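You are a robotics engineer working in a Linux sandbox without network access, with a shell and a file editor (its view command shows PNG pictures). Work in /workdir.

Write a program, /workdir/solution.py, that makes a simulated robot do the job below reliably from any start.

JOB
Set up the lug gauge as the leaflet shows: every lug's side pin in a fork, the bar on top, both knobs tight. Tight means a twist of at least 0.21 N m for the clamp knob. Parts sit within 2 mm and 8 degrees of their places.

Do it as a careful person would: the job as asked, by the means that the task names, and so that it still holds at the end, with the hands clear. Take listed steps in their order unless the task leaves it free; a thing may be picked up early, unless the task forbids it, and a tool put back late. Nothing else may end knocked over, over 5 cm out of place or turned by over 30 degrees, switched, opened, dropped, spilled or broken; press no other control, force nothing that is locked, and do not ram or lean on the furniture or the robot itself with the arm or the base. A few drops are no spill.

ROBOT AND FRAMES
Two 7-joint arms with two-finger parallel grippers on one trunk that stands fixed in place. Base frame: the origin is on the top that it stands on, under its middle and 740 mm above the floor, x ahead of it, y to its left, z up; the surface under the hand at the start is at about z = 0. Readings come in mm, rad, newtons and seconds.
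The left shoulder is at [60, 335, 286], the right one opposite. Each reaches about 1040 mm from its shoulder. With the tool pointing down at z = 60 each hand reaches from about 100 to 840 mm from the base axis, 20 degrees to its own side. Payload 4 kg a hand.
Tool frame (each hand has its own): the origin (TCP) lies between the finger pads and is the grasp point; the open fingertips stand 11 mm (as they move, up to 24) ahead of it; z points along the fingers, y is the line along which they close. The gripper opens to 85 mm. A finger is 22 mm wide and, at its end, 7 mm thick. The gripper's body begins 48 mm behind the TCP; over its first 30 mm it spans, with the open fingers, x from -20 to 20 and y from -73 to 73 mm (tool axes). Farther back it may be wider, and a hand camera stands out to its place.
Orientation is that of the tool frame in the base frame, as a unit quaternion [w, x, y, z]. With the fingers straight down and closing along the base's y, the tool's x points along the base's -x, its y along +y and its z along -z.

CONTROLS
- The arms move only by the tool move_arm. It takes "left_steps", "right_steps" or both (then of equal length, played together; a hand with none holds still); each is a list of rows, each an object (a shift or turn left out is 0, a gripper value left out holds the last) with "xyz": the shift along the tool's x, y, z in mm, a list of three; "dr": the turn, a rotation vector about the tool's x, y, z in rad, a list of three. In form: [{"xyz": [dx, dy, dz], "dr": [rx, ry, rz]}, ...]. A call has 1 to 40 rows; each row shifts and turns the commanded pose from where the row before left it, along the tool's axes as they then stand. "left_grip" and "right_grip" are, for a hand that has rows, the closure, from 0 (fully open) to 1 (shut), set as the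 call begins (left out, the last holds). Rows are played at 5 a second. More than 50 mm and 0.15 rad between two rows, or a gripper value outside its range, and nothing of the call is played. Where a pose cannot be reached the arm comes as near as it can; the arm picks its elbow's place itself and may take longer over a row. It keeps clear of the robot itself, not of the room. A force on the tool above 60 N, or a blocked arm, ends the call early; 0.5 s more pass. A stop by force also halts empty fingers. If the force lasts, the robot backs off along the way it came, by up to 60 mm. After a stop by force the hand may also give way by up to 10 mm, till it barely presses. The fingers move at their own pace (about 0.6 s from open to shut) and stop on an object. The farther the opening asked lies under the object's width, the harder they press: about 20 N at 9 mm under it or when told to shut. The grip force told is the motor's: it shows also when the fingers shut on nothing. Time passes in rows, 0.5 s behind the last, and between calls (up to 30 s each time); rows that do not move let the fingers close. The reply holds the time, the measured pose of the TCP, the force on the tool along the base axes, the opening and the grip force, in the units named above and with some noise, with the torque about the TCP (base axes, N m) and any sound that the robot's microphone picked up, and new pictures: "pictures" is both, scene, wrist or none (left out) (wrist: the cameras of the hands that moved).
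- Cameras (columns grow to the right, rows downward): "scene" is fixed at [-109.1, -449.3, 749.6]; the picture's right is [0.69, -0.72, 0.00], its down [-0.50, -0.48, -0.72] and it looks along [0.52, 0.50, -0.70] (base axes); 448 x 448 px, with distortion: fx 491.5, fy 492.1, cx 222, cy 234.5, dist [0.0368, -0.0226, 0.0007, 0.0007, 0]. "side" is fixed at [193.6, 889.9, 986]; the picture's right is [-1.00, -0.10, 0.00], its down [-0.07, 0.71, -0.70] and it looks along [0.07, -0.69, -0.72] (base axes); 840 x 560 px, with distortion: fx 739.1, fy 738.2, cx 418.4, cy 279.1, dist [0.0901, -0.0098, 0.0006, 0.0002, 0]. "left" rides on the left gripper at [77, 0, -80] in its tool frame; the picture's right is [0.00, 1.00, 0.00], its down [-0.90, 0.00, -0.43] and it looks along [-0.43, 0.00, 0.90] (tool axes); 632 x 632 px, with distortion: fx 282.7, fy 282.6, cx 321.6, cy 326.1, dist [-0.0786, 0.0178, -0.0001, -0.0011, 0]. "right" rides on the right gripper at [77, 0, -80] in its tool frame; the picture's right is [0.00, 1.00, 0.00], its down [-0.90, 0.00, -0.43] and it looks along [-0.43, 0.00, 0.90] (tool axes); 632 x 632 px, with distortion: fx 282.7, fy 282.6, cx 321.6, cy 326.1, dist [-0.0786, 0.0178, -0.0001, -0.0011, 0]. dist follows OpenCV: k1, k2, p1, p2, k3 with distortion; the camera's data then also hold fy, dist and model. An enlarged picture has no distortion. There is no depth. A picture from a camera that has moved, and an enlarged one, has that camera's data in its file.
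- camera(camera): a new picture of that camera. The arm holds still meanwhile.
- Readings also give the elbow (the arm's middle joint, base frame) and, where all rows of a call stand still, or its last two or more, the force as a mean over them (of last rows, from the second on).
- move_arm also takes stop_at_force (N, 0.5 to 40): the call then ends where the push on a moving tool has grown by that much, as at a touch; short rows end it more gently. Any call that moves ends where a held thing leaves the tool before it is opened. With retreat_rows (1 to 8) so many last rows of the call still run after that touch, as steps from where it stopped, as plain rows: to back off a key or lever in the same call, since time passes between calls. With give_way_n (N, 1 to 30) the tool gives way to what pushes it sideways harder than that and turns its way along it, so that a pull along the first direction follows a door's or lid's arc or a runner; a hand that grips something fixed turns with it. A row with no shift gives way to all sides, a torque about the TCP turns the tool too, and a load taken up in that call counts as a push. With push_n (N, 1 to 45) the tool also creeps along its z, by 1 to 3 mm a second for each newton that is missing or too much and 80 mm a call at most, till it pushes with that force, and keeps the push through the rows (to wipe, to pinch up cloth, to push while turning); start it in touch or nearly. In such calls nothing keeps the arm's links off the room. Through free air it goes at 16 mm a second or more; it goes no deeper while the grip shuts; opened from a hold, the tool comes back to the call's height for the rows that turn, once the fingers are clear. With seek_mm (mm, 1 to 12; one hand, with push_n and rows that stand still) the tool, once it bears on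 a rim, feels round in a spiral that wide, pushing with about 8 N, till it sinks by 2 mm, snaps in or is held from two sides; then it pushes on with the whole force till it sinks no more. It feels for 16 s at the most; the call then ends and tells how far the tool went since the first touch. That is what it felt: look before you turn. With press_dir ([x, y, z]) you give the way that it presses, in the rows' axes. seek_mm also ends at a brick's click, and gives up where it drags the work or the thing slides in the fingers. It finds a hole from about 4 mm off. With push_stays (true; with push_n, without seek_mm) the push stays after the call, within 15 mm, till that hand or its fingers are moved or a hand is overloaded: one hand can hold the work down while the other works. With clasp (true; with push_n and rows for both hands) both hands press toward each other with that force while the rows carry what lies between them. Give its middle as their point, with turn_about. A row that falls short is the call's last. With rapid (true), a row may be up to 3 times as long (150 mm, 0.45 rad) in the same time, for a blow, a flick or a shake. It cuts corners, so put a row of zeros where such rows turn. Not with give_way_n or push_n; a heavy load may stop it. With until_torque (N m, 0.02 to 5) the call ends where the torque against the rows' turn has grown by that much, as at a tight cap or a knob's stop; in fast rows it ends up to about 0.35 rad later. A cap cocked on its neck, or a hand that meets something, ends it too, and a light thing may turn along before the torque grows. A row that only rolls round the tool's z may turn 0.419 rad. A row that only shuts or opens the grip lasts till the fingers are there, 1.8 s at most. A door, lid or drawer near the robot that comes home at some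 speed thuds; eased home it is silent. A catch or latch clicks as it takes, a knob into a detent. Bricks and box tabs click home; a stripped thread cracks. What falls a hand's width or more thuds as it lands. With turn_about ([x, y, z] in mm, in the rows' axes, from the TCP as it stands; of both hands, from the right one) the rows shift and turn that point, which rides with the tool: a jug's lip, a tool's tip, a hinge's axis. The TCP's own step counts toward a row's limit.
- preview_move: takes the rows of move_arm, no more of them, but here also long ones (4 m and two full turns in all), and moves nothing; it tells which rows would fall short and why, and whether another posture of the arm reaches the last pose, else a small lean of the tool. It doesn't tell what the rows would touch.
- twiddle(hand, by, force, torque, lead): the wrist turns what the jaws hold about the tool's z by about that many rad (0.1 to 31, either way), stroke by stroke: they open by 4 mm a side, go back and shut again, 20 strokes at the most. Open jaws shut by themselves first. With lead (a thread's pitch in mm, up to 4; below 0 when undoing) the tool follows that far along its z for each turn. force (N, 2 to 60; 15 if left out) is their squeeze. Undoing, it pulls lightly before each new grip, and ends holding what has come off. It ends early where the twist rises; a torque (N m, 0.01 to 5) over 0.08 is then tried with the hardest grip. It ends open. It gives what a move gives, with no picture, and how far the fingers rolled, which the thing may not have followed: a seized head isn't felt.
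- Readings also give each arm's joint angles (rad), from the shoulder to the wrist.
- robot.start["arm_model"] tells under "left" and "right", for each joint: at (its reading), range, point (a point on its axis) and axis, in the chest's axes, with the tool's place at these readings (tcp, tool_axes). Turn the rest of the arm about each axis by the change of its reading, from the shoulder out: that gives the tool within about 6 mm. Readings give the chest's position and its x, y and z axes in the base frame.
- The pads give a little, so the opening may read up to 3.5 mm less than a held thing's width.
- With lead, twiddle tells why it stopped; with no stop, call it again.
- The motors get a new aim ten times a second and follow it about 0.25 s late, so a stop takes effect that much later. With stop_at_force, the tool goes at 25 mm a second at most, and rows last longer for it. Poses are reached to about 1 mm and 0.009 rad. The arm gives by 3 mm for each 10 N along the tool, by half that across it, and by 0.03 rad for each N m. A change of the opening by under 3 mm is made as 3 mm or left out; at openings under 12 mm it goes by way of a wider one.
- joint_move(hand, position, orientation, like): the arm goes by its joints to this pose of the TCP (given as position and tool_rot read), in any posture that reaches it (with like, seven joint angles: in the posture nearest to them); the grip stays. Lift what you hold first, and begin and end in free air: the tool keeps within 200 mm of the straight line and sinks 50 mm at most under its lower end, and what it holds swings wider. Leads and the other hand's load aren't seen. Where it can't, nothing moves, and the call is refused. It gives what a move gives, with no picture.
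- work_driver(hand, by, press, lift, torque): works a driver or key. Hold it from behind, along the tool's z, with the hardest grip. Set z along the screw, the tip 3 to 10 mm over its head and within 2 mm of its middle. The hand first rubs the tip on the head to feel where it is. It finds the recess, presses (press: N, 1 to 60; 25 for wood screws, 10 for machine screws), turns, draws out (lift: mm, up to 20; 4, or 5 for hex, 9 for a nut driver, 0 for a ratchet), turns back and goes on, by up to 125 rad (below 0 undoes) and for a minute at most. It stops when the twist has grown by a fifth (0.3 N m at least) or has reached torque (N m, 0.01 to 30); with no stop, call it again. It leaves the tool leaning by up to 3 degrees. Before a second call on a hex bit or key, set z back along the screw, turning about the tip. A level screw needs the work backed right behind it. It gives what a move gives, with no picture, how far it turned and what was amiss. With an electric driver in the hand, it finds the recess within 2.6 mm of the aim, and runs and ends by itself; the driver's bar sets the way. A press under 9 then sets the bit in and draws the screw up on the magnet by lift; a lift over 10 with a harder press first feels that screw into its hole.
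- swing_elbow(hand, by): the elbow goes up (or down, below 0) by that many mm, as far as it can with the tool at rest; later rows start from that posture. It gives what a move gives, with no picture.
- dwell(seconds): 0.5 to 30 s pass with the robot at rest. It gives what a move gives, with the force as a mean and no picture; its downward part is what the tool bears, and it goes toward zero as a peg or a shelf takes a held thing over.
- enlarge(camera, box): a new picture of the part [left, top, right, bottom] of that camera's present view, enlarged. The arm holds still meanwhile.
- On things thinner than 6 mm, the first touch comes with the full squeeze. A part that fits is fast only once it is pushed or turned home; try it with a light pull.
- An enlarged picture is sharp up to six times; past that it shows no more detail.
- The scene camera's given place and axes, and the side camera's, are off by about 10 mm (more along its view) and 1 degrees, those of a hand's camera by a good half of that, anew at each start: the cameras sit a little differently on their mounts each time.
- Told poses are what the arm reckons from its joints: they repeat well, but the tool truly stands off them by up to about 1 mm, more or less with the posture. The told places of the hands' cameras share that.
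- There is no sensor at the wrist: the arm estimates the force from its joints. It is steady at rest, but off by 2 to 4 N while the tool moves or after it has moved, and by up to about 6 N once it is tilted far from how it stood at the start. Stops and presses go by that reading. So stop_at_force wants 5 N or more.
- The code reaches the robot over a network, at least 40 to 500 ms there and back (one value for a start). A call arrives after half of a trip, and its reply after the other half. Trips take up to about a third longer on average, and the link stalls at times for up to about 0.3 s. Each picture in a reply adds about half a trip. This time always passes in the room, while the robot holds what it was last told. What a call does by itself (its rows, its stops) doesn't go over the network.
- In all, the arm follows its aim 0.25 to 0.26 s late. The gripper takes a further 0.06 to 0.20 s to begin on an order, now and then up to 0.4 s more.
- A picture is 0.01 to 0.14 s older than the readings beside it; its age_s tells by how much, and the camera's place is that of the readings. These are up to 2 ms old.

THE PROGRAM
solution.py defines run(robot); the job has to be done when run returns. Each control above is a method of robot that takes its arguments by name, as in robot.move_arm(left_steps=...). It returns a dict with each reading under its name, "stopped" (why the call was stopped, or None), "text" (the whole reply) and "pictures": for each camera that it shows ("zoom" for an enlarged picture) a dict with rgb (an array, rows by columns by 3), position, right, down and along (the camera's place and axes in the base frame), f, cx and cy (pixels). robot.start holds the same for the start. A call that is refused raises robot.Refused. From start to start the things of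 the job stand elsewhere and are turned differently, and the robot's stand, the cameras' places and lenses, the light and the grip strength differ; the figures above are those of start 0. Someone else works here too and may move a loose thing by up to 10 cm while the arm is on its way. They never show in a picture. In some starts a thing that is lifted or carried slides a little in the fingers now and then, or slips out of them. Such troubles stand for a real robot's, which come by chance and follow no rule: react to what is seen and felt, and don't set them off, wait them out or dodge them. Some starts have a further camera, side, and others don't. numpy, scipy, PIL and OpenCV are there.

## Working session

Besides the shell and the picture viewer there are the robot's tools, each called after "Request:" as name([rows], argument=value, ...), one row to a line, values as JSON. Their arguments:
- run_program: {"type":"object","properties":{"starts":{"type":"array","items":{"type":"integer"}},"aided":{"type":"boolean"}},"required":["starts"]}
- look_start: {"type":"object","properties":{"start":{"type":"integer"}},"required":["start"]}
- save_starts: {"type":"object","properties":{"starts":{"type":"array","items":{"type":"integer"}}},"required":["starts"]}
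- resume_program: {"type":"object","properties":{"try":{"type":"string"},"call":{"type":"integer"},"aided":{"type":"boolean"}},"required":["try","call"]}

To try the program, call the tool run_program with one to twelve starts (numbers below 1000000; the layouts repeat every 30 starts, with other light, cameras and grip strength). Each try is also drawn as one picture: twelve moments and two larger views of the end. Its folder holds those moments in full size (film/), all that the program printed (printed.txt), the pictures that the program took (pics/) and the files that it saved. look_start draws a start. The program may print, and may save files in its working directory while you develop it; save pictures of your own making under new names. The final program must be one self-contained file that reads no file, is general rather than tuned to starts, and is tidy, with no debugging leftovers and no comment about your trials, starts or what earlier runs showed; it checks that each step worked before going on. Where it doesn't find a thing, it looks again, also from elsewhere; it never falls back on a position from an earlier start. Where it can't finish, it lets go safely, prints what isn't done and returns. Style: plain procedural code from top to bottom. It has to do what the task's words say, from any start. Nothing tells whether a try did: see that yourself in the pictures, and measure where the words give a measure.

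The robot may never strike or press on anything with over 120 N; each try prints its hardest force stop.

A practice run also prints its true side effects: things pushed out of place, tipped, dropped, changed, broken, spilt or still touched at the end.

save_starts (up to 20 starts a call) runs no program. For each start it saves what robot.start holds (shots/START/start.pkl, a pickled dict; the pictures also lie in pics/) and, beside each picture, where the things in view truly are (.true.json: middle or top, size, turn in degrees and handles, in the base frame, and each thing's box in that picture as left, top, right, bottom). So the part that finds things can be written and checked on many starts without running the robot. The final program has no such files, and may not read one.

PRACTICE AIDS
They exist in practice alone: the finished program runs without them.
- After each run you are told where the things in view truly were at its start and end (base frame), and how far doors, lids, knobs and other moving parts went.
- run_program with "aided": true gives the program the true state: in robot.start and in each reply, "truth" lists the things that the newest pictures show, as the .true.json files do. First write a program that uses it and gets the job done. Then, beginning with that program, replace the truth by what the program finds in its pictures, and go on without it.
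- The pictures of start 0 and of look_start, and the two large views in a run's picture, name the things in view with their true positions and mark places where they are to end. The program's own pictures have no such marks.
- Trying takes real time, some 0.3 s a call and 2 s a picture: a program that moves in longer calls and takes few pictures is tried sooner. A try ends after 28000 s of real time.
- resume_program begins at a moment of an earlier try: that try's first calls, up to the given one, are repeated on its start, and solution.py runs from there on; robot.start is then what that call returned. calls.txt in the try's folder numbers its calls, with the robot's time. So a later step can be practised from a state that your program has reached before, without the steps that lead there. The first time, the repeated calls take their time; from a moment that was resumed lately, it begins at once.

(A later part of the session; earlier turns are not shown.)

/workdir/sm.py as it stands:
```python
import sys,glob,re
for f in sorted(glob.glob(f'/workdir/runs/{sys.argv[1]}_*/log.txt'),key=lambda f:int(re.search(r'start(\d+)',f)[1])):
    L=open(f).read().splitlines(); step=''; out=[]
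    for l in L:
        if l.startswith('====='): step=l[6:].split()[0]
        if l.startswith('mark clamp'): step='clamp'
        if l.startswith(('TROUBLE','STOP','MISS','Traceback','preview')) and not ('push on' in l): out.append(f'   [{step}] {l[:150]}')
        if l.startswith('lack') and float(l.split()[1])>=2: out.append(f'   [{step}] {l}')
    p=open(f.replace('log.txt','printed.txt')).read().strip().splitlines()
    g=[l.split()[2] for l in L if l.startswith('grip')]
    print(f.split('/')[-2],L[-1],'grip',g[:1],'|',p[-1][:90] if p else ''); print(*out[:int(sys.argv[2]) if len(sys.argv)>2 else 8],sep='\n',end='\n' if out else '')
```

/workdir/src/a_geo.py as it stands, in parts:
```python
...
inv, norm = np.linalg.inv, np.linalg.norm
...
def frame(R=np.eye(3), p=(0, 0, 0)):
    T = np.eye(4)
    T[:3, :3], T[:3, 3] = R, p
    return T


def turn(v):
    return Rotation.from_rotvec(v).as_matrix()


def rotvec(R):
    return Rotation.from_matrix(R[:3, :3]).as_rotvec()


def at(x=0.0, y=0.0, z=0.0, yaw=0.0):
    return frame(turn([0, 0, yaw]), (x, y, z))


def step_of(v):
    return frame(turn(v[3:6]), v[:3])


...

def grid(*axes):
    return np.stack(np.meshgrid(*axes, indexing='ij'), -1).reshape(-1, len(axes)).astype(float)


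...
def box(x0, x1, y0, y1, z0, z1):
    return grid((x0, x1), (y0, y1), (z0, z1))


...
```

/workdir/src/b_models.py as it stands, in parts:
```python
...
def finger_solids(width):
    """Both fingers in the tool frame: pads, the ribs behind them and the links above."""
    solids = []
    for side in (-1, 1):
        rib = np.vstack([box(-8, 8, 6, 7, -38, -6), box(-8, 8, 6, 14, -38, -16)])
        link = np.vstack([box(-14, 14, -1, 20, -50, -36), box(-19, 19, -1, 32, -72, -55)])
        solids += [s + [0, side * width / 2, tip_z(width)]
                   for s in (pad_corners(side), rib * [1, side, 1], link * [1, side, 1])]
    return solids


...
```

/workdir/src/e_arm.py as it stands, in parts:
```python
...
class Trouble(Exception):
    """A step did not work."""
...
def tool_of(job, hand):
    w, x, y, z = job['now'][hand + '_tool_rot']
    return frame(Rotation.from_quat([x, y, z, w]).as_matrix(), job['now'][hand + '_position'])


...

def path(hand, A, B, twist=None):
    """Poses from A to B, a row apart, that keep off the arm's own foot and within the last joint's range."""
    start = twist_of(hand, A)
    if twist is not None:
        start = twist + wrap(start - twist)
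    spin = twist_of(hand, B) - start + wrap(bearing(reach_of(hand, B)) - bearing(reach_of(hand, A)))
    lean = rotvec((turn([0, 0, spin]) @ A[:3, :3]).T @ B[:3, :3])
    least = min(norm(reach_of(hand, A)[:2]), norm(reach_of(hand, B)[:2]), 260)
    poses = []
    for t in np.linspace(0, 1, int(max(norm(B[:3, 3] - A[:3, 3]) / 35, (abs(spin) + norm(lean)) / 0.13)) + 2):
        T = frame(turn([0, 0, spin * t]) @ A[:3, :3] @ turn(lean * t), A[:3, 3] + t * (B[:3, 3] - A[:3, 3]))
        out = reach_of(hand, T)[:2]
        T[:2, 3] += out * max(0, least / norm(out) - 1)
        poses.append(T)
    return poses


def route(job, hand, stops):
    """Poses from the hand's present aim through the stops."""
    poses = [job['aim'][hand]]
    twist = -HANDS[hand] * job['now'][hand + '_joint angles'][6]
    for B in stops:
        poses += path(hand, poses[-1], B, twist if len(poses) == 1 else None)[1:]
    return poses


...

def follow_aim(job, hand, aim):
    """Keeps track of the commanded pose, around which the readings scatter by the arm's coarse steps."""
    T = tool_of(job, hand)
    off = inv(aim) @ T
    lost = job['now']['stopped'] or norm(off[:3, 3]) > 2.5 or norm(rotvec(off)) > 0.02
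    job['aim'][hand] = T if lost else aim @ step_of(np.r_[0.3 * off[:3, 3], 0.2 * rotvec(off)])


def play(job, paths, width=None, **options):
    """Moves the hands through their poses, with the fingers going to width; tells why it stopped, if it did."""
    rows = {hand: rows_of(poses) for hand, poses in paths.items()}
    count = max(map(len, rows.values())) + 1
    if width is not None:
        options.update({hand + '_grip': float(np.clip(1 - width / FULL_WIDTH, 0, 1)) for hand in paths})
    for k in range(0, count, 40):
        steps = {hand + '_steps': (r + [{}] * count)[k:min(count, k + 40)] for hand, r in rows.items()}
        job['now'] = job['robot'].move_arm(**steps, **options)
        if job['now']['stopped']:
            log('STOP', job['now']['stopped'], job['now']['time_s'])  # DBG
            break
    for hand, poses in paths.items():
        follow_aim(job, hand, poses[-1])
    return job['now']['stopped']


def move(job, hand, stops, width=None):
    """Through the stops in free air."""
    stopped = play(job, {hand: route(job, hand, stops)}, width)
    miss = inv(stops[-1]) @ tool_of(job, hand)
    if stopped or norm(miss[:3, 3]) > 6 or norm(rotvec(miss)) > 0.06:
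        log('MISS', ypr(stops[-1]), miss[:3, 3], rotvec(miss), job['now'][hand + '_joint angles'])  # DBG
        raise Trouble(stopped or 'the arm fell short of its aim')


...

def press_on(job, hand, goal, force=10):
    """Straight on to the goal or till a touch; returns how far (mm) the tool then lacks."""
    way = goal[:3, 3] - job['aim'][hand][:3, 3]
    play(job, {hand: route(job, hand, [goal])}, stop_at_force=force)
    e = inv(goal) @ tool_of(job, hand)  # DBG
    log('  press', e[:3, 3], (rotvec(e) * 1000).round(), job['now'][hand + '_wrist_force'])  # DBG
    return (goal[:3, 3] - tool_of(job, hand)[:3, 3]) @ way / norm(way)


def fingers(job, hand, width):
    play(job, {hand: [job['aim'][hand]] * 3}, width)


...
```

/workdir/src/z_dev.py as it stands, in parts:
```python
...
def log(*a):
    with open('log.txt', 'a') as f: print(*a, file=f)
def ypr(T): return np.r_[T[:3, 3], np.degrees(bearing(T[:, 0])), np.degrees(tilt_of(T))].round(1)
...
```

```bash
cd /workdir && python sm.py 018 12 | cut -c1-260 | head -200
```

```text
018_start0 END 54 calls 221 s real 35 s cpu grip [] | Refused: row 5 steps farther than a row can; nothing moved
   [red] TROUBLE row 5 steps farther than a row can; nothing moved 58.5
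   [red] TROUBLE row 5 steps farther than a row can; nothing moved 67.2
   [red] TROUBLE row 5 steps farther than a row can; nothing moved 72.7
   [red] TROUBLE row 5 steps farther than a row can; nothing moved 78.2
   [red] TROUBLE row 5 steps farther than a row can; nothing moved 83.5
   [red] TROUBLE row 5 steps farther than a row can; nothing moved 89.0
   [red] Traceback (most recent call last):
018_start1 END 427 calls 937 s real 160 s cpu grip ['40.7'] | Not done. Parts not set: black, black, black, bar, knob, knob - the knobs may not be tight
   [red] TROUBLE the part is no longer where it was 60.8
   [black] lack 2.53
   [black] lack 2.75
   [black] lack 2.34
   [black] TROUBLE the black part does not go into its seat 284.9
   [black] STOP stopped in row 2 (right hand): the force on the tool changed by as much as was asked; the commanded pose now lies on the row's line, as far along
   [black] lack 2.33
   [black] lack 2.43
   [black] lack 2.5
   [black] TROUBLE the black part does not go into its seat 352.5
   [black] lack 3.19
   [black] lack 2.94
018_start2 END 337 calls 1432 s real 64 s cpu grip ['43.9'] | The gauge is set up and both knobs are tight.
018_start4 END 377 calls 1717 s real 80 s cpu grip ['43.3'] | The gauge is set up and both knobs are tight.
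   [gold] lack 2.27
   [gold] lack 2.64
   [black] TROUBLE the part is no longer where it was 360.8
   [bar] STOP stopped in row 1 (right hand): the force on the tool changed by as much as was asked; the commanded pose now lies on the row's line, as far along
   [bar] lack 24.28
018_start5 END 368 calls 1608 s real 78 s cpu grip ['27.4'] | The gauge is set up and both knobs are tight.
   [gold] TROUBLE the part is no longer where it was 167.4
   [gold] lack 2.09
018_start7 END 397 calls 1690 s real 83 s cpu grip ['33.6'] | The gauge is set up and both knobs are tight.
   [gold] lack 2.01
   [gold] lack 2.45
   [black] lack 2.43
   [black] lack 2.31
   [black] STOP stopped in row 2 (left hand): the force on the tool changed by as much as was asked; the commanded pose now lies on the row's line, as far along 
   [black] lack 2.59
   [black] TROUBLE the black part does not go into its seat 306.8
   [black] STOP stopped in row 2 (left hand): the force on the tool changed by as much as was asked; the commanded pose now lies on the row's line, as far along 
018_start12 END 221 calls 592 s real 110 s cpu grip ['33.0'] | Refused: row 7 steps farther than a row can; nothing moved
   [red] STOP stopped in row 2 (left hand): the force on the tool changed by as much as was asked; the commanded pose now lies on the row's line, as far along 
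   [red] lack 8.52
   [red] STOP stopped in row 2 (left hand): the force on the tool changed by as much as was asked; the commanded pose now lies on the row's line, as far along 
   [red] lack 8.5
   [red] STOP stopped in row 2 (left hand): the force on the tool changed by as much as was asked; the commanded pose now lies on the row's line, as far along 
   [red] lack 8.15
   [red] TROUBLE the red part does not go into its seat 88.2
   [red] TROUBLE the part is no longer where it was 155.7
   [black] MISS [  0.4  28.6 130.  -90.9 180. ] [  0.04 -66.9    0.7 ] [ 0.01  0.01 -0.  ] [1.257, 0.298, -0.354, 2.218, 0.178, 0.646, -0.155]
   [black] TROUBLE the arm fell short of its aim 366.8
   [black] TROUBLE row 8 steps farther than a row can; nothing moved 370.4
   [black] TROUBLE row 8 steps farther than a row can; nothing moved 375.0
018_start20 END 54 calls 239 s real 36 s cpu grip [] | Refused: row 5 steps farther than a row can; nothing moved
   [red] TROUBLE row 5 steps farther than a row can; nothing moved 62.6
   [red] TROUBLE row 5 steps farther than a row can; nothing moved 71.5
   [red] TROUBLE row 5 steps farther than a row can; nothing moved 78.2
   [red] TROUBLE row 5 steps farther than a row can; nothing moved 84.9
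   [red] TROUBLE row 5 steps farther than a row can; nothing moved 91.5
   [red] TROUBLE row 5 steps farther than a row can; nothing moved 98.1
   [red] Traceback (most recent call last):
018_start21 END 340 calls 1273 s real 435 s cpu grip ['43.9'] | Not done. Parts not set: black, bar, knob, knob - the knobs may not be tight.
   [black] TROUBLE no grasp fits the black part 394.9
   [black] TROUBLE no black part was found 490.9
   [black] TROUBLE no grasp fits the black part 639.0
   [black] TROUBLE no black part was found 738.5
   [black] MISS [-41.3 -23.2 130.   98.3 180. ] [-53.34  42.95 -26.4 ] [ 0.   -0.    0.25] [1.201, 0.192, -0.635, 2.265, 0.169, 0.731, -0.487]
   [black] TROUBLE the arm fell short of its aim 782.1
   [black] TROUBLE no black part was found 859.1
018_start29 END 210 calls 739 s real 204 s cpu grip ['37.7'] | Not done. Parts not set: white, gold, gold, gold, black, black, black, bar, knob, knob - t
   [red] preview right hand would fall short: row 23, 24, 25, 26, 27, 28 (row 23: the arm would meet the other arm; short by 8.0 mm and 0.017 rad; another post
   [red] TROUBLE the part or its seat is not as expected 80.3
   [white] STOP stopped in row 2 (right hand): the force on the tool changed by as much as was asked; the commanded pose now lies on the row's line, as far along
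   [white] TROUBLE the fingers met something 175.3
   [white] STOP stopped in row 2 (right hand): the force on the tool changed by as much as was asked; the commanded pose now lies on the row's line, as far along
   [white] TROUBLE the fingers met something 235.8
   [white] STOP stopped in row 2 (right hand): the force on the tool changed by as much as was asked; the commanded pose now lies on the row's line, as far along
   [white] TROUBLE the fingers met something 299.6
   [white] STOP stopped in row 2 (right hand): the force on the tool changed by as much as was asked; the commanded pose now lies on the row's line, as far along
   [white] TROUBLE the fingers met something 359.8
   [white] STOP stopped in row 2 (right hand): the force on the tool changed by as much as was asked; the commanded pose now lies on the row's line, as far along
   [white] TROUBLE the fingers met something 419.8
```

```bash
cd /workdir && cut -c1-230 runs/018_start1/log.txt | sed -n 1,220p
```

```text
fingers left [ 1.33 -2.22 13.46] [0.8  0.29 0.42] 0.582166495130343
fingers right [ -5.23   3.32 -24.32] [-0.66  0.16 -0.19] 0.4568355831743709
board [331.1   4.8   9.1 -84.6   0. ] [0.39, 0.23, 0.47, 0.24]
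base [359.9   7.7  25.3 -86.1   0. ] [0.24, 0.17, 0.33, 0.22]
board cal [ 0.16  0.35 -0.11  0.   -0.    0.    0.29  1.04 -0.45  0.01 -0.    0.   -0.19  3.47 -0.   -0.21  2.14  0.01  0.3 ] 0.48504225088615355
  shares red [0.49, 0.27]
survey red [[227, 112, 19], [220, 129, 9]]
  shares white [0.44, 0.32, 0.24, 0.17]
survey white [[253, -125, 18], [224, 111, 23], [273, -132, 23], [429, 37, 27]]
  shares gold [0.49, 0.45, 0.45, 0.34, 0.33, 0.33]
survey gold [[450, 200, 20], [335, 191, 22], [404, 187, 24], [413, -461, 22], [378, -509, 12]]
  shares black [0.57, 0.56, 0.49, 0.42, 0.37, 0.34]
survey black [[470, -176, 16], [365, -198, 20], [305, -203, 21], [308, -507, 3], [312, -497, 25]]
  shares bar [0.52, 0.43, 0.38]
survey bar [[447, 16, 22], [450, -17, 21], [445, 40, 22]]
  shares knob [0.62, 0.61, 0.5, 0.33, 0.3, 0.29]
survey knob [[428, -331, 7], [291, 275, 17], [468, -173, 3], [315, -193, 6], [351, -511, 4]]
mark step 14 d 0
===== red 18.3
close red left [224.8 110.6  10.4  87.6   0.7] 0.67
plan left 1.0 pitch 0 tcp [ 0.    0.   23.55] twist -0.68 2.39 span 280.0
pregrasp [-0.09 -0.79  0.33] [ 0.21 -0.03  0.49] 0.08
TROUBLE the part is no longer where it was 60.8
base [359.6   8.   26.  -84.7   0. ] [0.35, 0.35, 0.51, 0.35]
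  shares red [0.44, 0.43, 0.25]
survey red [[231, 26, 19]]
  shares white [0.45, 0.32, 0.3, 0.16]
survey white [[253, -125, 19], [229, 33, 18], [431, -51, 46]]
  shares gold [0.47, 0.44, 0.39, 0.35, 0.3, 0.29]
survey gold [[451, 201, 20], [331, 190, 23], [400, 186, 24], [314, -507, 16], [377, -507, 17]]
  shares black [0.67, 0.6, 0.56, 0.52, 0.5, 0.41]
survey black [[365, -197, 19], [305, -203, 20], [470, -176, 16], [311, -502, 14], [534, 260, 20]]
  shares bar [0.63, 0.63, 0.54, 0.48]
survey bar [[447, 17, 23], [450, -16, 23], [454, -50, 22]]
  shares knob [0.62, 0.48, 0.33, 0.31, 0.3, 0.3]
survey knob [[428, -330, 8], [291, 275, 17], [348, -503, 10], [466, -175, 11], [369, -192, 7]]
mark step 38 d 3
===== red 76.9
close red left [233.2  25.6   9.8 109.4   0.5] 0.54
plan left 1.1 pitch 0 tcp [ 0.    0.   23.55] twist -0.17 2.41 span 356.0
pregrasp [-0.48  0.43  0.05] [-0.27  0.09 -0.03] 0.7
  press [ 0.44  0.21 -0.24] [ 0. -1.  0.] [0.8, 0.0, 1.0]
grip 48.6 40.7 [-0.3, 0.5, 0.9]
hover 24 held [-0.6  -0.07  0.1 ] [0.05 0.01 0.04] 0.66 base [ 1.47 -0.38 -1.01] -0.17 0.76 48.6
hover 12 held [-0.02  0.04  0.03] [-0.12 -0.01 -0.03] 0.67 base [-0.11 -0.17  0.26] 0.0 0.75 48.6
  settle [ 0.16  0.34 -0.66] [-0. -2.  2.]
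  press [ 0.09  0.03 -0.96] [1. 2. 2.] [-0.1, -1.3, 1.4]
lack 0.96
seated [ 0.08  0.04 -0.05] [-0.25  0.26 -0.15] 0.67
mark step 61 d 9
===== white 134.1
close white right [ 253.4 -125.1    9.6  -16.1    0.1] 0.58
plan right 0.5 pitch 0 tcp [ 0.    0.   23.55] twist 2.03 0.9 span 292.0
pregrasp [ 1.07  0.83 -0.12] [-0.11  0.03 -0.09] 0.68
  press [-0.21  0.15  0.43] [-0. -3.  6.] [2.0, 0.6, -1.3]
grip 48.6 40.4 [0.6, 0.1, 1.5]
hover 24 held [0.14 0.05 0.29] [ 0.04 -0.12  0.1 ] 0.65 base [ 1.66 -0.69 -0.25] -0.05 0.6 48.6
hover 12 held [-0.01 -0.01  0.06] [-0.1  0.  -0. ] 0.63 base [ 0.03  0.04 -0.2 ] 0.04 0.7 48.6
  settle [0.09 0.27 0.6 ] [ 5.  3. -2.]
  press [ 0.39  0.29 -0.2 ] [ 4.  2. -2.] [1.3, 0.6, -2.6]
lack 0.2
seated [-0.24  0.15 -0.09] [-0.25 -0.21  0.06] 0.63
mark step 83 d 15
===== gold 166.8
close gold left [440.4 193.6  10.3  65.3   0.9] 0.54
plan left 2.8 pitch 0 tcp [ 0.  0. 29.] twist -0.08 2.45 span 406.0
pregrasp [-0.55  0.05 -0.12] [-0.04 -0.03  0.11] 0.71
  press [-0.56  0.49  0.42] [-1. -3.  2.] [0.4, 1.0, 0.0]
grip 10.1 40.5 [0.7, 1.0, 0.3]
hover 20 held [-0.65  0.01 -0.03] [ 0.16 -0.33 -0.06] 0.65 base [ 1.12 -0.47 -0.17] -0.19 0.67 10.1
hover 8 held [ 0.01 -0.02 -0.01] [ 0.08 -0.03  0.01] 0.64 base [-0.   -0.1  -0.19] -0.03 0.64 10.1
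  settle [-0.45  0.48  0.16] [1. 1. 1.]
  settle [-0.45  0.48  0.06] [1. 1. 1.]
  settle [ 0.3  -0.16  0.26] [1. 1. 1.]
  press [-0.04  0.42 -0.64] [1. 1. 1.] [1.1, -1.2, 2.3]
lack 0.64
seated [-0.15  0.34  0.12] [-0.2  -0.05 -0.36] 0.66
mark step 107 d 21
===== gold 199.7
close gold left [ 342.7  188.1   14.8 -164.     0.7] 0.64
plan left 1.7 pitch 0 tcp [ 0.  0. 29.] twist -0.81 -0.74 span 321.0
pregrasp [-0.5  -0.41 -0.41] [-0.25  0.24 -0.14] 0.72
  press [-0.14  0.13 -0.11] [ 4. -2.  0.] [0.5, -1.0, 1.5]
grip 10.1 41.2 [1.0, -0.8, 2.6]
hover 20 held [-1.1   0.02 -0.06] [-0.13 -0.64 -0.05] 0.64 base [ 1.15 -0.56 -0.33] -0.2 0.59 10.1
hover 8 held [ 0.08 -0.04 -0.09] [0.05 0.09 0.05] 0.63 base [-0.14  0.03 -0.37] -0.0 0.57 10.1
  settle [ 0.15 -0.13 -0.11] [ 2.  1. -1.]
  press [-0.55  0.   -1.32] [ 0. -1. -3.] [-1.2, 1.7, 3.1]
lack 1.31
seated [ 0.23 -0.46  0.28] [-0.05  0.31  0.39] 0.67
mark step 127 d 27
===== gold 224.1
close gold left [ 411.2  192.6   14.7 -113.2    0.5] 0.6
plan left 1.7 pitch 0 tcp [ 0.  0. 29.] twist -0.02 -0.8 span 382.0
pregrasp [-0.64  0.17 -0.15] [ 0.03 -0.2  -0.31] 0.74
  press [-0.12  0.07  0.54] [-3.  1.  0.] [0.9, 0.0, -0.3]
grip 10.1 41.2 [1.0, -0.1, -0.1]
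hover 20 held [-0.27  0.02  0.27] [-0.08 -0.26 -0.09] 0.64 base [ 1.37 -0.49 -0.29] -0.1 0.59 10.1
hover 8 held [ 0.06 -0.01 -0.08] [-0.03 -0.09  0.05] 0.6 base [-0.16  0.32 -0.15] -0.01 0.6 10.1
  settle [-0.11  0.15  0.43] [-1. -7.  3.]
  press [ 0.13 -0.23 -0.77] [ 0.  0. -1.] [0.8, -0.7, 3.6]
lack 0.77
seated [-0.06 -0.13  0.11] [0.04 0.35 0.33] 0.6
mark step 148 d 33
===== black 247.8
close black right [ 375.4 -195.2   13.6  165.4    0.1] 0.7
plan right 1.7 pitch 0 tcp [ 0.  0. 29.] twist 0.9 0.85 span 352.0
pregrasp [ 0.88 -0.16  0.18] [-0.11 -0.04 -0.  ] 0.73
  press [ 0.19 -0.35 -0.24] [ 1. -3. -2.] [0.4, 0.0, 0.5]
grip 10.1 41.1 [0.5, 0.0, 0.8]
hover 20 held [0.1  0.13 0.16] [-0.12 -0.14 -0.  ] 0.75 base [ 1.67 -0.59 -0.61] 0.13 0.68 10.1
hover 8 held [ 0.02  0.   -0.04] [-0.02 -0.11  0.06] 0.72 base [ 0.28  0.14 -0.15] 0.05 0.61 10.1
  settle [0.12 0.81 0.07] [ 2.  2. -2.]
  settle [ 0.12  0.81 -0.03] [ 2.  2. -0.]
  settle [ 0.12  0.81 -0.03] [ 2.  2. -0.]
  settle [ 0.07 -0.71  0.07] [ 2.  2. -0.]
  press [ 0.42 -0.18 -2.53] [ 0.  0. -0.] [-0.1, -1.4, 2.9]
lack 2.53
hover 20 held [ 0.    0.   -0.04] [-0.01 -0.02 -0.02] 0.75 base [ 1.34 -0.41 -0.74] 0.6 0.66 10.1
hover 8 held [ 0.12  0.   -0.17] [-0.09 -0.23  0.02] 0.69 base [-0.06 -0.2  -0.03] 0.02 0.61 10.1
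  settle [-0.17  0.4   1.66] [-3.  3. -1.]
  press [-0.19  0.78 -2.74] [-4.  1. -1.] [0.5, -0.5, 5.7]
lack 2.75
hover 20 held [-0.12 -0.    0.21] [ 0.01  0.23 -0.  ] 0.74 base [ 1.22 -0.78 -0.56] 0.18 0.63 10.1
hover 8 held [-0.01  0.    0.04] [-0.02  0.05  0.02] 0.7 base [ 0.11  0.09 -0.12] 0.1 0.63 10.1
  settle [0.6  0.13 0.17] [-3.  5.  2.]
  press [-0.07  0.76 -2.34] [-3.  5.  2.] [0.4, 1.1, 3.9]
lack 2.34
TROUBLE the black part does not go into its seat 284.9
STOP stopped in row 2 (right hand): the force on the tool changed by as much as was asked; the commanded pose now lies on the row's line, as far along as the tool got 289.3
  press [ 0.28 -0.44 -2.65] [ 1. -1. -1.] [1.0, -0.5, -0.6]
base [362.7   7.8  25.2 -85.7   0. ] [0.38, 0.38, 0.24]
  shares black [0.52, 0.49, 0.45, 0.45, 0.41, 0.41]
survey black [[305, -204, 20], [638, -105, 31], [470, -176, 17], [651, -130, 3], [272, 0, 18]]
  shares bar [0.38, 0.34, 0.32, 0.31]
survey bar [[449, -17, 21], [444, 45, 21], [446, 18, 11]]
  shares knob [0.52, 0.52, 0.51, 0.51, 0.51, 0.47]
survey knob [[428, -331, 7], [291, 274, 16], [620, 72, 29], [300, -496, 8], [465, -173, 6]]
mark step 196 d 42
===== black 303.6
close black right [ 272.7    8.     9.1 -144.5    0.4] 0.51
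plan right 1.7 pitch 0 tcp [ 0.  0. 29.] twist 1.17 0.84 span 407.0
pregrasp [1.13 0.47 0.3 ] [-0.18  0.05 -0.05] 0.66
  press [-0.47  0.16 -0.37] [-2.  2. -5.] [1.9, -0.3, 0.9]
grip 10.1 40.6 [2.0, -0.2, 0.9]
hover 20 held [ 0.07  0.14 -0.2 ] [0.18 0.01 0.02] 0.76 base [-1.67 -0.51 -0.1 ] 1.06 0.66 10.1
hover 8 held [-0.02 -0.    0.04] [ 0.02  0.02 -0.03] 0.71 base [ 0.08 -0.1   0.14] 0.07 0.59 10.1
  settle [0.41 0.07 0.68] [1. 1. 5.]
  settle [0.5  0.18 0.48] [ 1.  1. -3.]
  press [ 0.49  0.29 -2.31] [ 1.  1. -3.] [2.1, -0.3, 3.4]
lack 2.33
hover 20 held [-0.01 -0.    0.01] [ 0.   -0.05 -0.01] 0.75 base [-1.55 -0.45  0.15] 1.07 0.65 10.1
hover 8 held [-0.02  0.    0.03] [-0.02  0.05  0.03] 0.72 base [ 0.06 -0.07 -0.18] 0.04 0.6 10.1
  settle [-0.62  0.17  0.66] [-1. -1.  3.]
  press [ 0.51 -0.02 -2.44] [-2. -2.  3.] [1.0, -0.7, 5.0]
lack 2.43
hover 20 held [ 0.    0.   -0.01] [-0.05 -0.06 -0.02] 0.74 base [-1.55 -0.71  0.02] 1.02 0.65 10.1
hover 8 held [-0.01 -0.01  0.04] [-0.    0.04  0.03] 0.72 base [ 0.19  0.33 -0.14] 0.06 0.62 10.1
  settle [-0.26  0.15  0.2 ] [-2. -1.  2.]
  press [ 0.53  0.33 -2.5 ] [-3. -3.  2.] [0.4, -1.3, 5.6]
lack 2.5
TROUBLE the black part does not go into its seat 352.5
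  press [ 0.09  0.58 -2.72] [-1. -0. -3.] [0.7, -1.8, 6.6]
base [359.5   8.1  26.2 -84.7   0. ] [0.38, 0.46, 0.13]
  shares black [0.56, 0.5, 0.37, 0.37, 0.36, 0.34]
survey black [[470, -176, 16], [306, -203, 21], [272, 0, 19], [294, -496, 4], [316, -491, 29]]
  shares bar [0.44, 0.43, 0.41, 0.39]
survey bar [[448, 17, 22], [505, -201, 9], [499, -165, 14]]
  shares knob [0.64, 0.49, 0.31, 0.3, 0.26, 0.25]
survey knob [[428, -330, 7], [291, 275, 17], [349, -500, 24], [280, -513, 4], [468, -174, 9]]
mark step 242 d 51
===== black 371.6
close black right [ 273.5    7.9    9.1 -144.5    0.3] 0.59
plan right 1.7 pitch 0 tcp [ 0.  0. 29.] twist 1.18 0.85 span 410.0
pregrasp [1.48 0.49 0.35] [-0.02 -0.34 -0.17] 0.68
  press [-0.02  0.3  -0.02] [ 5.  0. -1.] [0.8, 0.7, -0.9]
grip 10.1 40.7 [0.8, 0.6, -0.8]
hover 20 held [ 0.36  0.14 -0.25] [ 0.02  0.02 -0.11] 0.75 base [ 1.54 -0.77 -0.69] 0.14 0.67 10.1
hover 8 held [ 0.03  0.   -0.04] [-0.03  0.02  0.01] 0.71 base [-0.11 -0.21 -0.32] -0.0 0.6 10.1
  settle [-0.69 -0.34  0.3 ] [-1.  1.  0.]
  settle [-0.6  -0.23  0.1 ] [-1.  1.  0.]
  press [ 0.13  0.54 -3.2 ] [ 0. -1.  0.] [0.7, -0.7, 6.5]
lack 3.19
hover 20 held [ 0.03  0.01 -0.07] [ 0.   -0.04  0.04] 0.73 base [ 1.24 -0.78 -1.  ] 0.15 0.62 10.1
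hover 8 held [-0.01 -0.01  0.05] [-0.01  0.02 -0.02] 0.71 base [ 0.21 -0.12 -0.13] 0.1 0.62 10.1
  settle [0.   0.21 0.06] [-2. -0.  3.]
  press [ 0.2   0.22 -2.94] [-1. -3.  3.] [-0.2, -1.1, 5.9]
lack 2.94
hover 20 held [-0.06 -0.    0.05] [ 0.03 -0.11 -0.04] 0.72 base [ 1.48 -0.55 -0.89] 0.27 0.64 10.1
hover 8 held [ 0.05  0.01 -0.05] [0.03 0.18 0.03] 0.7 base [-0.06 -0.39 -0.05] -0.0 0.62 10.1
  settle [ 0.23  0.09 -0.34] [5. 4. 3.]
  press [ 0.34 -0.1  -2.84] [-3. -2.  4.] [-1.1, -0.9, 6.7]
lack 2.84
TROUBLE the black part does not go into its seat 423.6
STOP stopped in row 2 (right hand): the force on the tool changed by as much as was asked; the commanded pose now lies on the row's line, as far along as the tool got 428.1
  press [-0.05  0.5  -2.52] [ 4. -0. -3.] [0.1, -1.5, 1.3]
base [362.1   7.9  26.1 -85.8   0. ] [0.41, 0.41, 0.3]
  shares black [0.53, 0.49, 0.39, 0.39, 0.37, 0.36]
survey black [[470, -176, 16], [306, -203, 21], [273, 0, 18], [307, -505, 4], [312, -497, 25]]
  shares bar [0.57, 0.57, 0.43, 0.41]
survey bar [[447, 16, 23], [444, 49, 23]]
  shares knob [0.6, 0.6, 0.52, 0.32, 0.31, 0.3]
survey knob [[428, -330, 8], [291, 274, 17], [467, -175, 8], [340, -501, 18], [-6, 5, 18]]
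mark step 291 d 60
===== black 444.2
close black right [ 273.7    8.2    9.7 -144.5    0.2] 0.56
plan right 1.7 pitch 0 tcp [ 0.  0. 29.] twist 1.17 0.84 span 410.0
pregrasp [1.03 0.27 0.09] [-0.04 -0.21 -0.03] 0.68
  press [0.27 0.3  0.19] [-0. -1.  2.] [0.8, -0.8, -0.4]
grip 10.1 41.0 [1.2, -0.4, -0.2]
hover 20 held [-0.14  0.13  0.13] [ 0.14  0.11 -0.02] 0.73 base [-0.72 -0.48 -0.82] 1.28 0.64 10.1
hover 8 held [-0.02  0.01  0.02] [0.05 0.04 0.04] 0.71 base [-0.07 -0.05  0.03] 0.06 0.63 10.1
  settle [ 0.03 -0.18 -0.56] [-2. -1.  4.]
  press [ 0.11 -0.07 -2.06] [-2. -1. -6.] [-1.0, -0.1, 3.5]
lack 2.06
hover 20 held [ 0.05  0.01 -0.06] [ 0.03  0.01 -0.04] 0.75 base [-0.81 -0.63 -0.8 ] 1.26 0.64 10.1
hover 8 held [ 0.  0. -0.] [-0.02 -0.02  0.06] 0.71 base [ 0.17  0.16 -0.21] 0.05 0.62 10.1
  settle [0.04 0.78 0.55] [ 1. -1. -0.]
  settle [0.04 0.78 0.45] [ 1. -1.  1.]
  settle [0.05 0.68 0.55] [ 1. -1.  1.]
```

```bash
cd /workdir && cut -c1-200 runs/018_start0/log.txt | sed -n 1,32p; grep -n "" runs/018_start0/calls.txt | sed -n 14,26p | cut -c1-200; echo; cut -c1-200 runs/018_start29/log.txt | sed -n 1,75p
```

```text
fingers left [-2.36 -3.25 -1.7 ] [ 0.6   0.25 -0.04] 0.6629610281432541
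fingers right [-7.71 -1.47  7.28] [ 1.45 -0.25 -0.2 ] 0.6814009942718102
board [310.6 -19.5  10.3 -89.9   0. ] [0.42, 0.25, 0.57, 0.29]
base [335.5 -19.3  26.3 -89.9   0. ] [0.5, 0.43, 0.62, 0.43]
board cal [ 0.56  0.07 -0.04  0.   -0.    0.01  0.06 -0.01 -0.02  0.    0.    0.    0.19  0.16 -0.    0.36  0.01 -0.   -0.17] 0.657235668278345
  shares red [0.57, 0.32]
survey red [[139, 101, 16], [154, 89, 17]]
  shares white [0.55, 0.4, 0.23, 0.23]
survey white [[213, -143, 19], [133, 106, 14], [407, -26, 25]]
  shares gold [0.59, 0.57, 0.54, 0.36, 0.35, 0.35]
survey gold [[248, 92, 19], [391, 203, 24], [258, 143, 19], [236, -523, 25], [362, -466, 4]]
  shares black [0.62, 0.6, 0.58, 0.36, 0.35, 0.34]
survey black [[322, -224, 22], [262, -225, 22], [372, -205, 22], [261, 140, 18], [263, -494, 27]]
  shares bar [0.84, 0.73, 0.69]
survey bar [[423, -20, 24], [423, -53, 24], [423, 14, 24]]
  shares knob [0.67, 0.57, 0.4, 0.36, 0.33, 0.31]
survey knob [[429, -274, 18], [280, 327, 8], [376, -204, 12], [395, 206, 7], [296, -504, 26]]
mark step 14 d 0
===== red 20.3
close red left [140.1 100.8   7.6 139.9   7. ] 0.63
TROUBLE row 5 steps farther than a row can; nothing moved 58.5
TROUBLE row 5 steps farther than a row can; nothing moved 67.2
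TROUBLE row 5 steps farther than a row can; nothing moved 72.7
TROUBLE row 5 steps farther than a row can; nothing moved 78.2
TROUBLE row 5 steps farther than a row can; nothing moved 83.5
TROUBLE row 5 steps farther than a row can; nothing moved 89.0
Traceback (most recent call last):
  File "solution.py", line 1377, in run
    _run(Counting(robot))
    ~~~~^^^^^^^^^^^^^^^^^
  File "solution.py", line 1311, in run
    persist(job)
14:14 20.7 s enlarge
15:15 52.9 s move_arm
16:16 53.8 s swing_elbow
17:17 56.7 s move_arm
18:18 56.8 s enlarge
19:19 58.5 s move_arm
20:20 58.7 s enlarge
21:21 62.0 s move_arm
22:22 63.0 s move_arm
23:23 64.2 s move_arm
24:24 65.2 s swing_elbow
25:25 67.2 s swing_elbow
26:26 68.7 s move_arm

fingers left [ 1.96  3.31 -7.65] [-0.02 -0.5   0.23] 0.6202038073836269
fingers right [ 0.88 -3.46 -2.69] [-0.46 -0.06  0.01] 0.5221789628509245
board [315.7  38.3   9.6 -90.9   0. ] [0.31, 0.16, 0.39, 0.22]
base [315.8  22.9  25.3  86.8   0. ] [0.43, 0.33, 0.36, 0.31]
board cal [ 0.19  0.47 -0.13  0.   -0.    0.    0.66  0.59 -0.25  0.01 -0.    0.   -0.5   1.55  0.    0.6  -1.12 -0.    0.41] 0.5035897171588598
  shares red [0.45, 0.27]
survey red [[171, 208, 16]]
  shares white [0.45, 0.3, 0.22, 0.19]
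survey white [[232, -36, 20], [169, 208, 20], [259, -63, 20], [260, -8, 30]]
  shares gold [0.51, 0.5, 0.48, 0.46, 0.43, 0.34]
survey gold [[316, -472, 5], [435, 213, 20], [278, 205, 21], [355, 227, 23], [238, -477, 5]]
  shares black [0.53, 0.48, 0.47, 0.42, 0.42, 0.42]
survey black [[6, 16, 26], [271, -178, 22], [435, -145, 19], [353, -172, 22], [290, -455, 5]]
  shares bar [0.5, 0.49, 0.46]
survey bar [[427, 5, 23], [427, 40, 32], [428, 71, 24]]
  shares knob [0.55, 0.51, 0.4, 0.35, 0.34, 0.33]
survey knob [[382, -242, 18], [359, 293, 18], [305, -454, 5], [4, 15, 6], [247, -447, 5]]
mark step 13 d 0
===== red 17.8
close red left [170.4 207.3   8.2 115.8  11.6] 0.66
preview right hand would fall short: row 23, 24, 25, 26, 27, 28 (row 23: the arm would meet the other arm; short by 8.0 mm and 0.017 rad; another posture of the arm reaches the last pose)
plan right 1.3 pitch 7 tcp [-2.14  0.   23.42] twist 0.59 0.71 span 515.0
pregrasp [-0.87  0.46  0.48] [ 0.38  0.18 -0.05] 0.73
  press [0.23 0.43 0.44] [ 2. -4. -2.] [0.2, 0.0, 0.4]
grip 48.9 37.7 [0.6, -1.2, 1.7]
hover 24 held [0.24 0.02 0.06] [-0.02 -0.4   0.19] 0.66 base [-2.66 -0.48  0.16] -0.38 0.24 48.9
TROUBLE the part or its seat is not as expected 80.3
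  press [-0.09 -0.19 -0.21] [ 1. -1.  0.] [0.5, 0.4, 0.1]
base [315.1  23.8  26.9  85.7   0. ] [0.42, 0.31, 0.34, 0.27]
  shares red [0.49, 0.38, 0.26]
survey red [[313, -30, 41], [316, -8, 8]]
  shares white [0.43, 0.33, 0.29, 0.28, 0.25, 0.23]
survey white [[233, -36, 20], [229, -55, 9], [313, -30, 49], [259, -64, 20], [259, -8, 28]]
  shares gold [0.49, 0.48, 0.42, 0.37, 0.33, 0.33]
survey gold [[435, 213, 21], [355, 227, 23], [278, 206, 23], [324, -459, 11], [242, -486, 6]]
  shares black [0.6, 0.53, 0.51, 0.47, 0.45, 0.44]
survey black [[271, -178, 22], [435, -144, 18], [353, -172, 21], [258, -453, 10], [541, -57, 13]]
  shares bar [0.61, 0.61, 0.51, 0.45]
survey bar [[428, 38, 23], [428, 71, 23]]
  shares knob [0.58, 0.49, 0.31, 0.31, 0.3, 0.29]
survey knob [[382, -242, 17], [358, 292, 18], [256, -446, 5], [269, -175, 8], [357, 227, 20]]
mark step 46 d 4
===== red 99.3
close red right [317.6 -33.7  47.5  90.2  17.2] 0.16
close red right [314.6 -31.1  32.1  85.4  14. ] 0.69
plan right 1.3 pitch 0 tcp [ 0.   -1.83 23.45] twist 0.51 0.62 span 379.0
pregrasp [ 0.1  -0.1  -0.15] [-0.11  0.11  0.01] 0.74
  press [0.35 0.48 0.09] [-2. -1. -1.] [1.2, 0.6, 0.0]
grip 49.5 37.5 [0.7, 0.5, 0.1]
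hover 24 held [-0.29 -0.35  0.28] [-5.3  -0.01  0.01] 0.64 base [-1.12 -0.75 -0.44] 0.85 0.79 49.5
hover 12 held [ 0.02  0.01 -0.02] [-0.45 -0.02 -0.04] 0.7 base [-0.08  0.22 -0.33] -0.01 0.73 49.5
  settle [-0.22  0.03  0.27] [-0. -3. -0.]
  press [-0.11  0.3  -0.06] [-2. -1. -2.] [-0.7, 0.9, 0.4]
lack 0.03
seated [-0.15  0.15 -0.42] [0.05 0.08 0.14] 0.7
mark step 71 d 12
===== white 161.8
close white right [232.  -36.3  10.2 -90.3   0.1] 0.67
plan right 3.1 pitch -7 tcp [-2.14  0.   23.42] twist 0.46 -2.61 span 384.0
pregrasp [-0.02 -0.25 -0.08] [-0.    0.13 -0.05] 0.71
STOP stopped in row 2 (right hand): the force on the tool changed by as much as was asked; the commanded pose now lies on the row's line, as far along as the tool got 175.3
  press [ 0.58 -0.23 -5.35] [-10.   6.   2.] [0.2, -0.4, 0.2]
TROUBLE the fingers met something 175.3
base [317.1  23.9  25.4  86.7   0. ] [0.48, 0.48, 0.31]
  shares white [0.46, 0.38, 0.3, 0.26, 0.25, 0.24]
survey white [[232, -35, 19], [314, -31, 45], [259, -63, 20], [266, -9, 14], [482, -104, 26]]
  shares gold [0.56, 0.47, 0.46, 0.38, 0.36, 0.34]
survey gold [[435, 213, 20], [279, 206, 20], [354, 227, 22], [316, -471, 10], [427, -476, 3]]
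  shares black [0.5, 0.44, 0.42, 0.39, 0.33, 0.33]
survey black [[271, -178, 22], [435, -145, 18], [353, -172, 21], [262, -448, 25], [270, -70, 23]]
  shares bar [0.48, 0.42, 0.42, 0.24]
survey bar [[431, 38, 24], [431, 71, 24], [431, 6, 30]]
  shares knob [0.51, 0.46, 0.33, 0.31, 0.3, 0.27]
survey knob [[359, 293, 17], [382, -242, 17], [245, -449, 1], [286, -455, 11], [444, -148, 6]]
mark step 93 d 15
```

```bash
cd /workdir && cp -r src src_bak1 && python - <<'EOF'
import re
def sub(f, old, new):
    s=open(f).read(); assert s.count(old)==1, (f, s.count(old), old[:60]); open(f,'w').write(s.replace(old,new))

# ---- models
sub('src/b_models.py', "rib = np.vstack([box(-8, 8, 6, 7, -38, -6), box(-8, 8, 6, 14, -38, -16)])",
    "rib = np.vstack([box(-8, 8, 6, y, -38, z) for y, z in ((7, -4.5), (11.5, -7), (14, -12))])")

# ---- arm
f='src/e_arm.py'
sub(f, '''def path(hand, A, B, twist=None):
    """Poses from A to B, a row apart, that keep off the arm's own foot and within the last joint's range."""''',
'''def between(A, B):
    """Poses on the straight way from A to B, a row apart, without A."""
    shift, spin = B[:3, 3] - A[:3, 3], rotvec(inv(A) @ B)
    count = int(max(norm(shift) / 46, norm(spin) / 0.14)) + 1
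    return [frame(A[:3, :3] @ turn(spin * t), A[:3, 3] + shift * t) for t in np.arange(1, count + 1) / count]


def path(hand, A, B, twist=None):
    """Poses from A on to B that keep off the arm's own foot and within the last joint's range."""''')
sub(f, '''    poses = []
    for t in np.linspace(0, 1, int(max(norm(B[:3, 3] - A[:3, 3]) / 35, (abs(spin) + norm(lean)) / 0.13)) + 2):
''','''    poses = [A]
    for t in np.linspace(0, 1, int(max(norm(B[:3, 3] - A[:3, 3]) / 35, (abs(spin) + norm(lean)) / 0.13)) + 2)[1:]:
''')
sub(f, '''        poses.append(T)
    return poses
''','''        poses += between(poses[-1], T)
    return poses[1:]
''')
sub(f, "poses += path(hand, poses[-1], B, twist if len(poses) == 1 else None)[1:]", "poses += path(hand, poses[-1], B, twist if len(poses) == 1 else None)")
s=open(f).read()
a=s.index('def follow_aim'); b=s.index('def play')
open(f,'w').write(s[:a]+s[b:])
sub(f, '''    for hand, poses in paths.items():
        follow_aim(job, hand, poses[-1])
    return job['now']['stopped']
''','''    for hand, poses in paths.items():
        lost = job['now']['stopped'] or not is_near(poses[-1], tool_of(job, hand), 6, 0.06)
        job['aim'][hand] = tool_of(job, hand) if lost else poses[-1]
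    return job['now']['stopped']
''')
sub(f, '''    """Through the stops in free air."""
    stopped = play(job, {hand: route(job, hand, stops)}, width)
    miss = inv(stops[-1]) @ tool_of(job, hand)
    if stopped or norm(miss[:3, 3]) > 6 or norm(rotvec(miss)) > 0.06:
        log('MISS', ypr(stops[-1]), miss[:3, 3], rotvec(miss), job['now'][hand + '_joint angles'])  # DBG
        raise Trouble(stopped or 'the arm fell short of its aim')
''','''    """Through the stops in free air. The readings, which scatter round the commanded pose, then correct the aim."""
    stopped = play(job, {hand: route(job, hand, stops)}, width)
    T, off = tool_of(job, hand), inv(stops[-1]) @ tool_of(job, hand)
    if stopped or not is_near(stops[-1], T, 6, 0.06):
        log('MISS', ypr(stops[-1]), off[:3, 3], rotvec(off), job['now'][hand + '_joint angles'], job['now']['text'][-500:])  # DBG
        raise Trouble(stopped or 'the arm fell short of its aim')
    nearer = stops[-1] @ step_of(np.r_[0.3 * off[:3, 3], 0.2 * rotvec(off)])
    job['aim'][hand] = nearer if is_near(stops[-1], T, 2.5, 0.02) else T
''')
sub(f, '''def press_on(job, hand, goal, force=10):
    """Straight on to the goal or till a touch; returns how far (mm) the tool then lacks."""
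    way = goal[:3, 3] - job['aim'][hand][:3, 3]
    play(job, {hand: route(job, hand, [goal])}, stop_at_force=force)
    e = inv(goal) @ tool_of(job, hand)  # DBG
    log('  press', e[:3, 3], (rotvec(e) * 1000).round(), job['now'][hand + '_wrist_force'])  # DBG
    return (goal[:3, 3] - tool_of(job, hand)[:3, 3]) @ way / norm(way)
''','''def press_on(job, hand, goal, force=10):
    """Straight on to the goal or till a touch, and eases off there; returns how far (mm) the tool lacked."""
    way = goal[:3, 3] - job['aim'][hand][:3, 3]
    way /= norm(way)
    stopped = play(job, {hand: route(job, hand, [goal])}, stop_at_force=force)
    lack = (goal[:3, 3] - tool_of(job, hand)[:3, 3]) @ way
    e = inv(goal) @ tool_of(job, hand)  # DBG
    log('  press', e[:3, 3], (rotvec(e) * 1000).round(), job['now'][hand + '_wrist_force'])  # DBG
    if not stopped and lack > 1.5:
        play(job, {hand: [goal, at(*(0.5 - lack) * way) @ goal]})
    return lack
''')
sub('src/a_geo.py', '''def grid(*axes):''','''def is_near(A, B, shift, angle):
    return norm(A[:3, 3] - B[:3, 3]) < shift and norm(rotvec(inv(A) @ B)) < angle


def grid(*axes):''')
EOF
grep -n "follow_aim" src/*.py
```

```text
(no output)
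```

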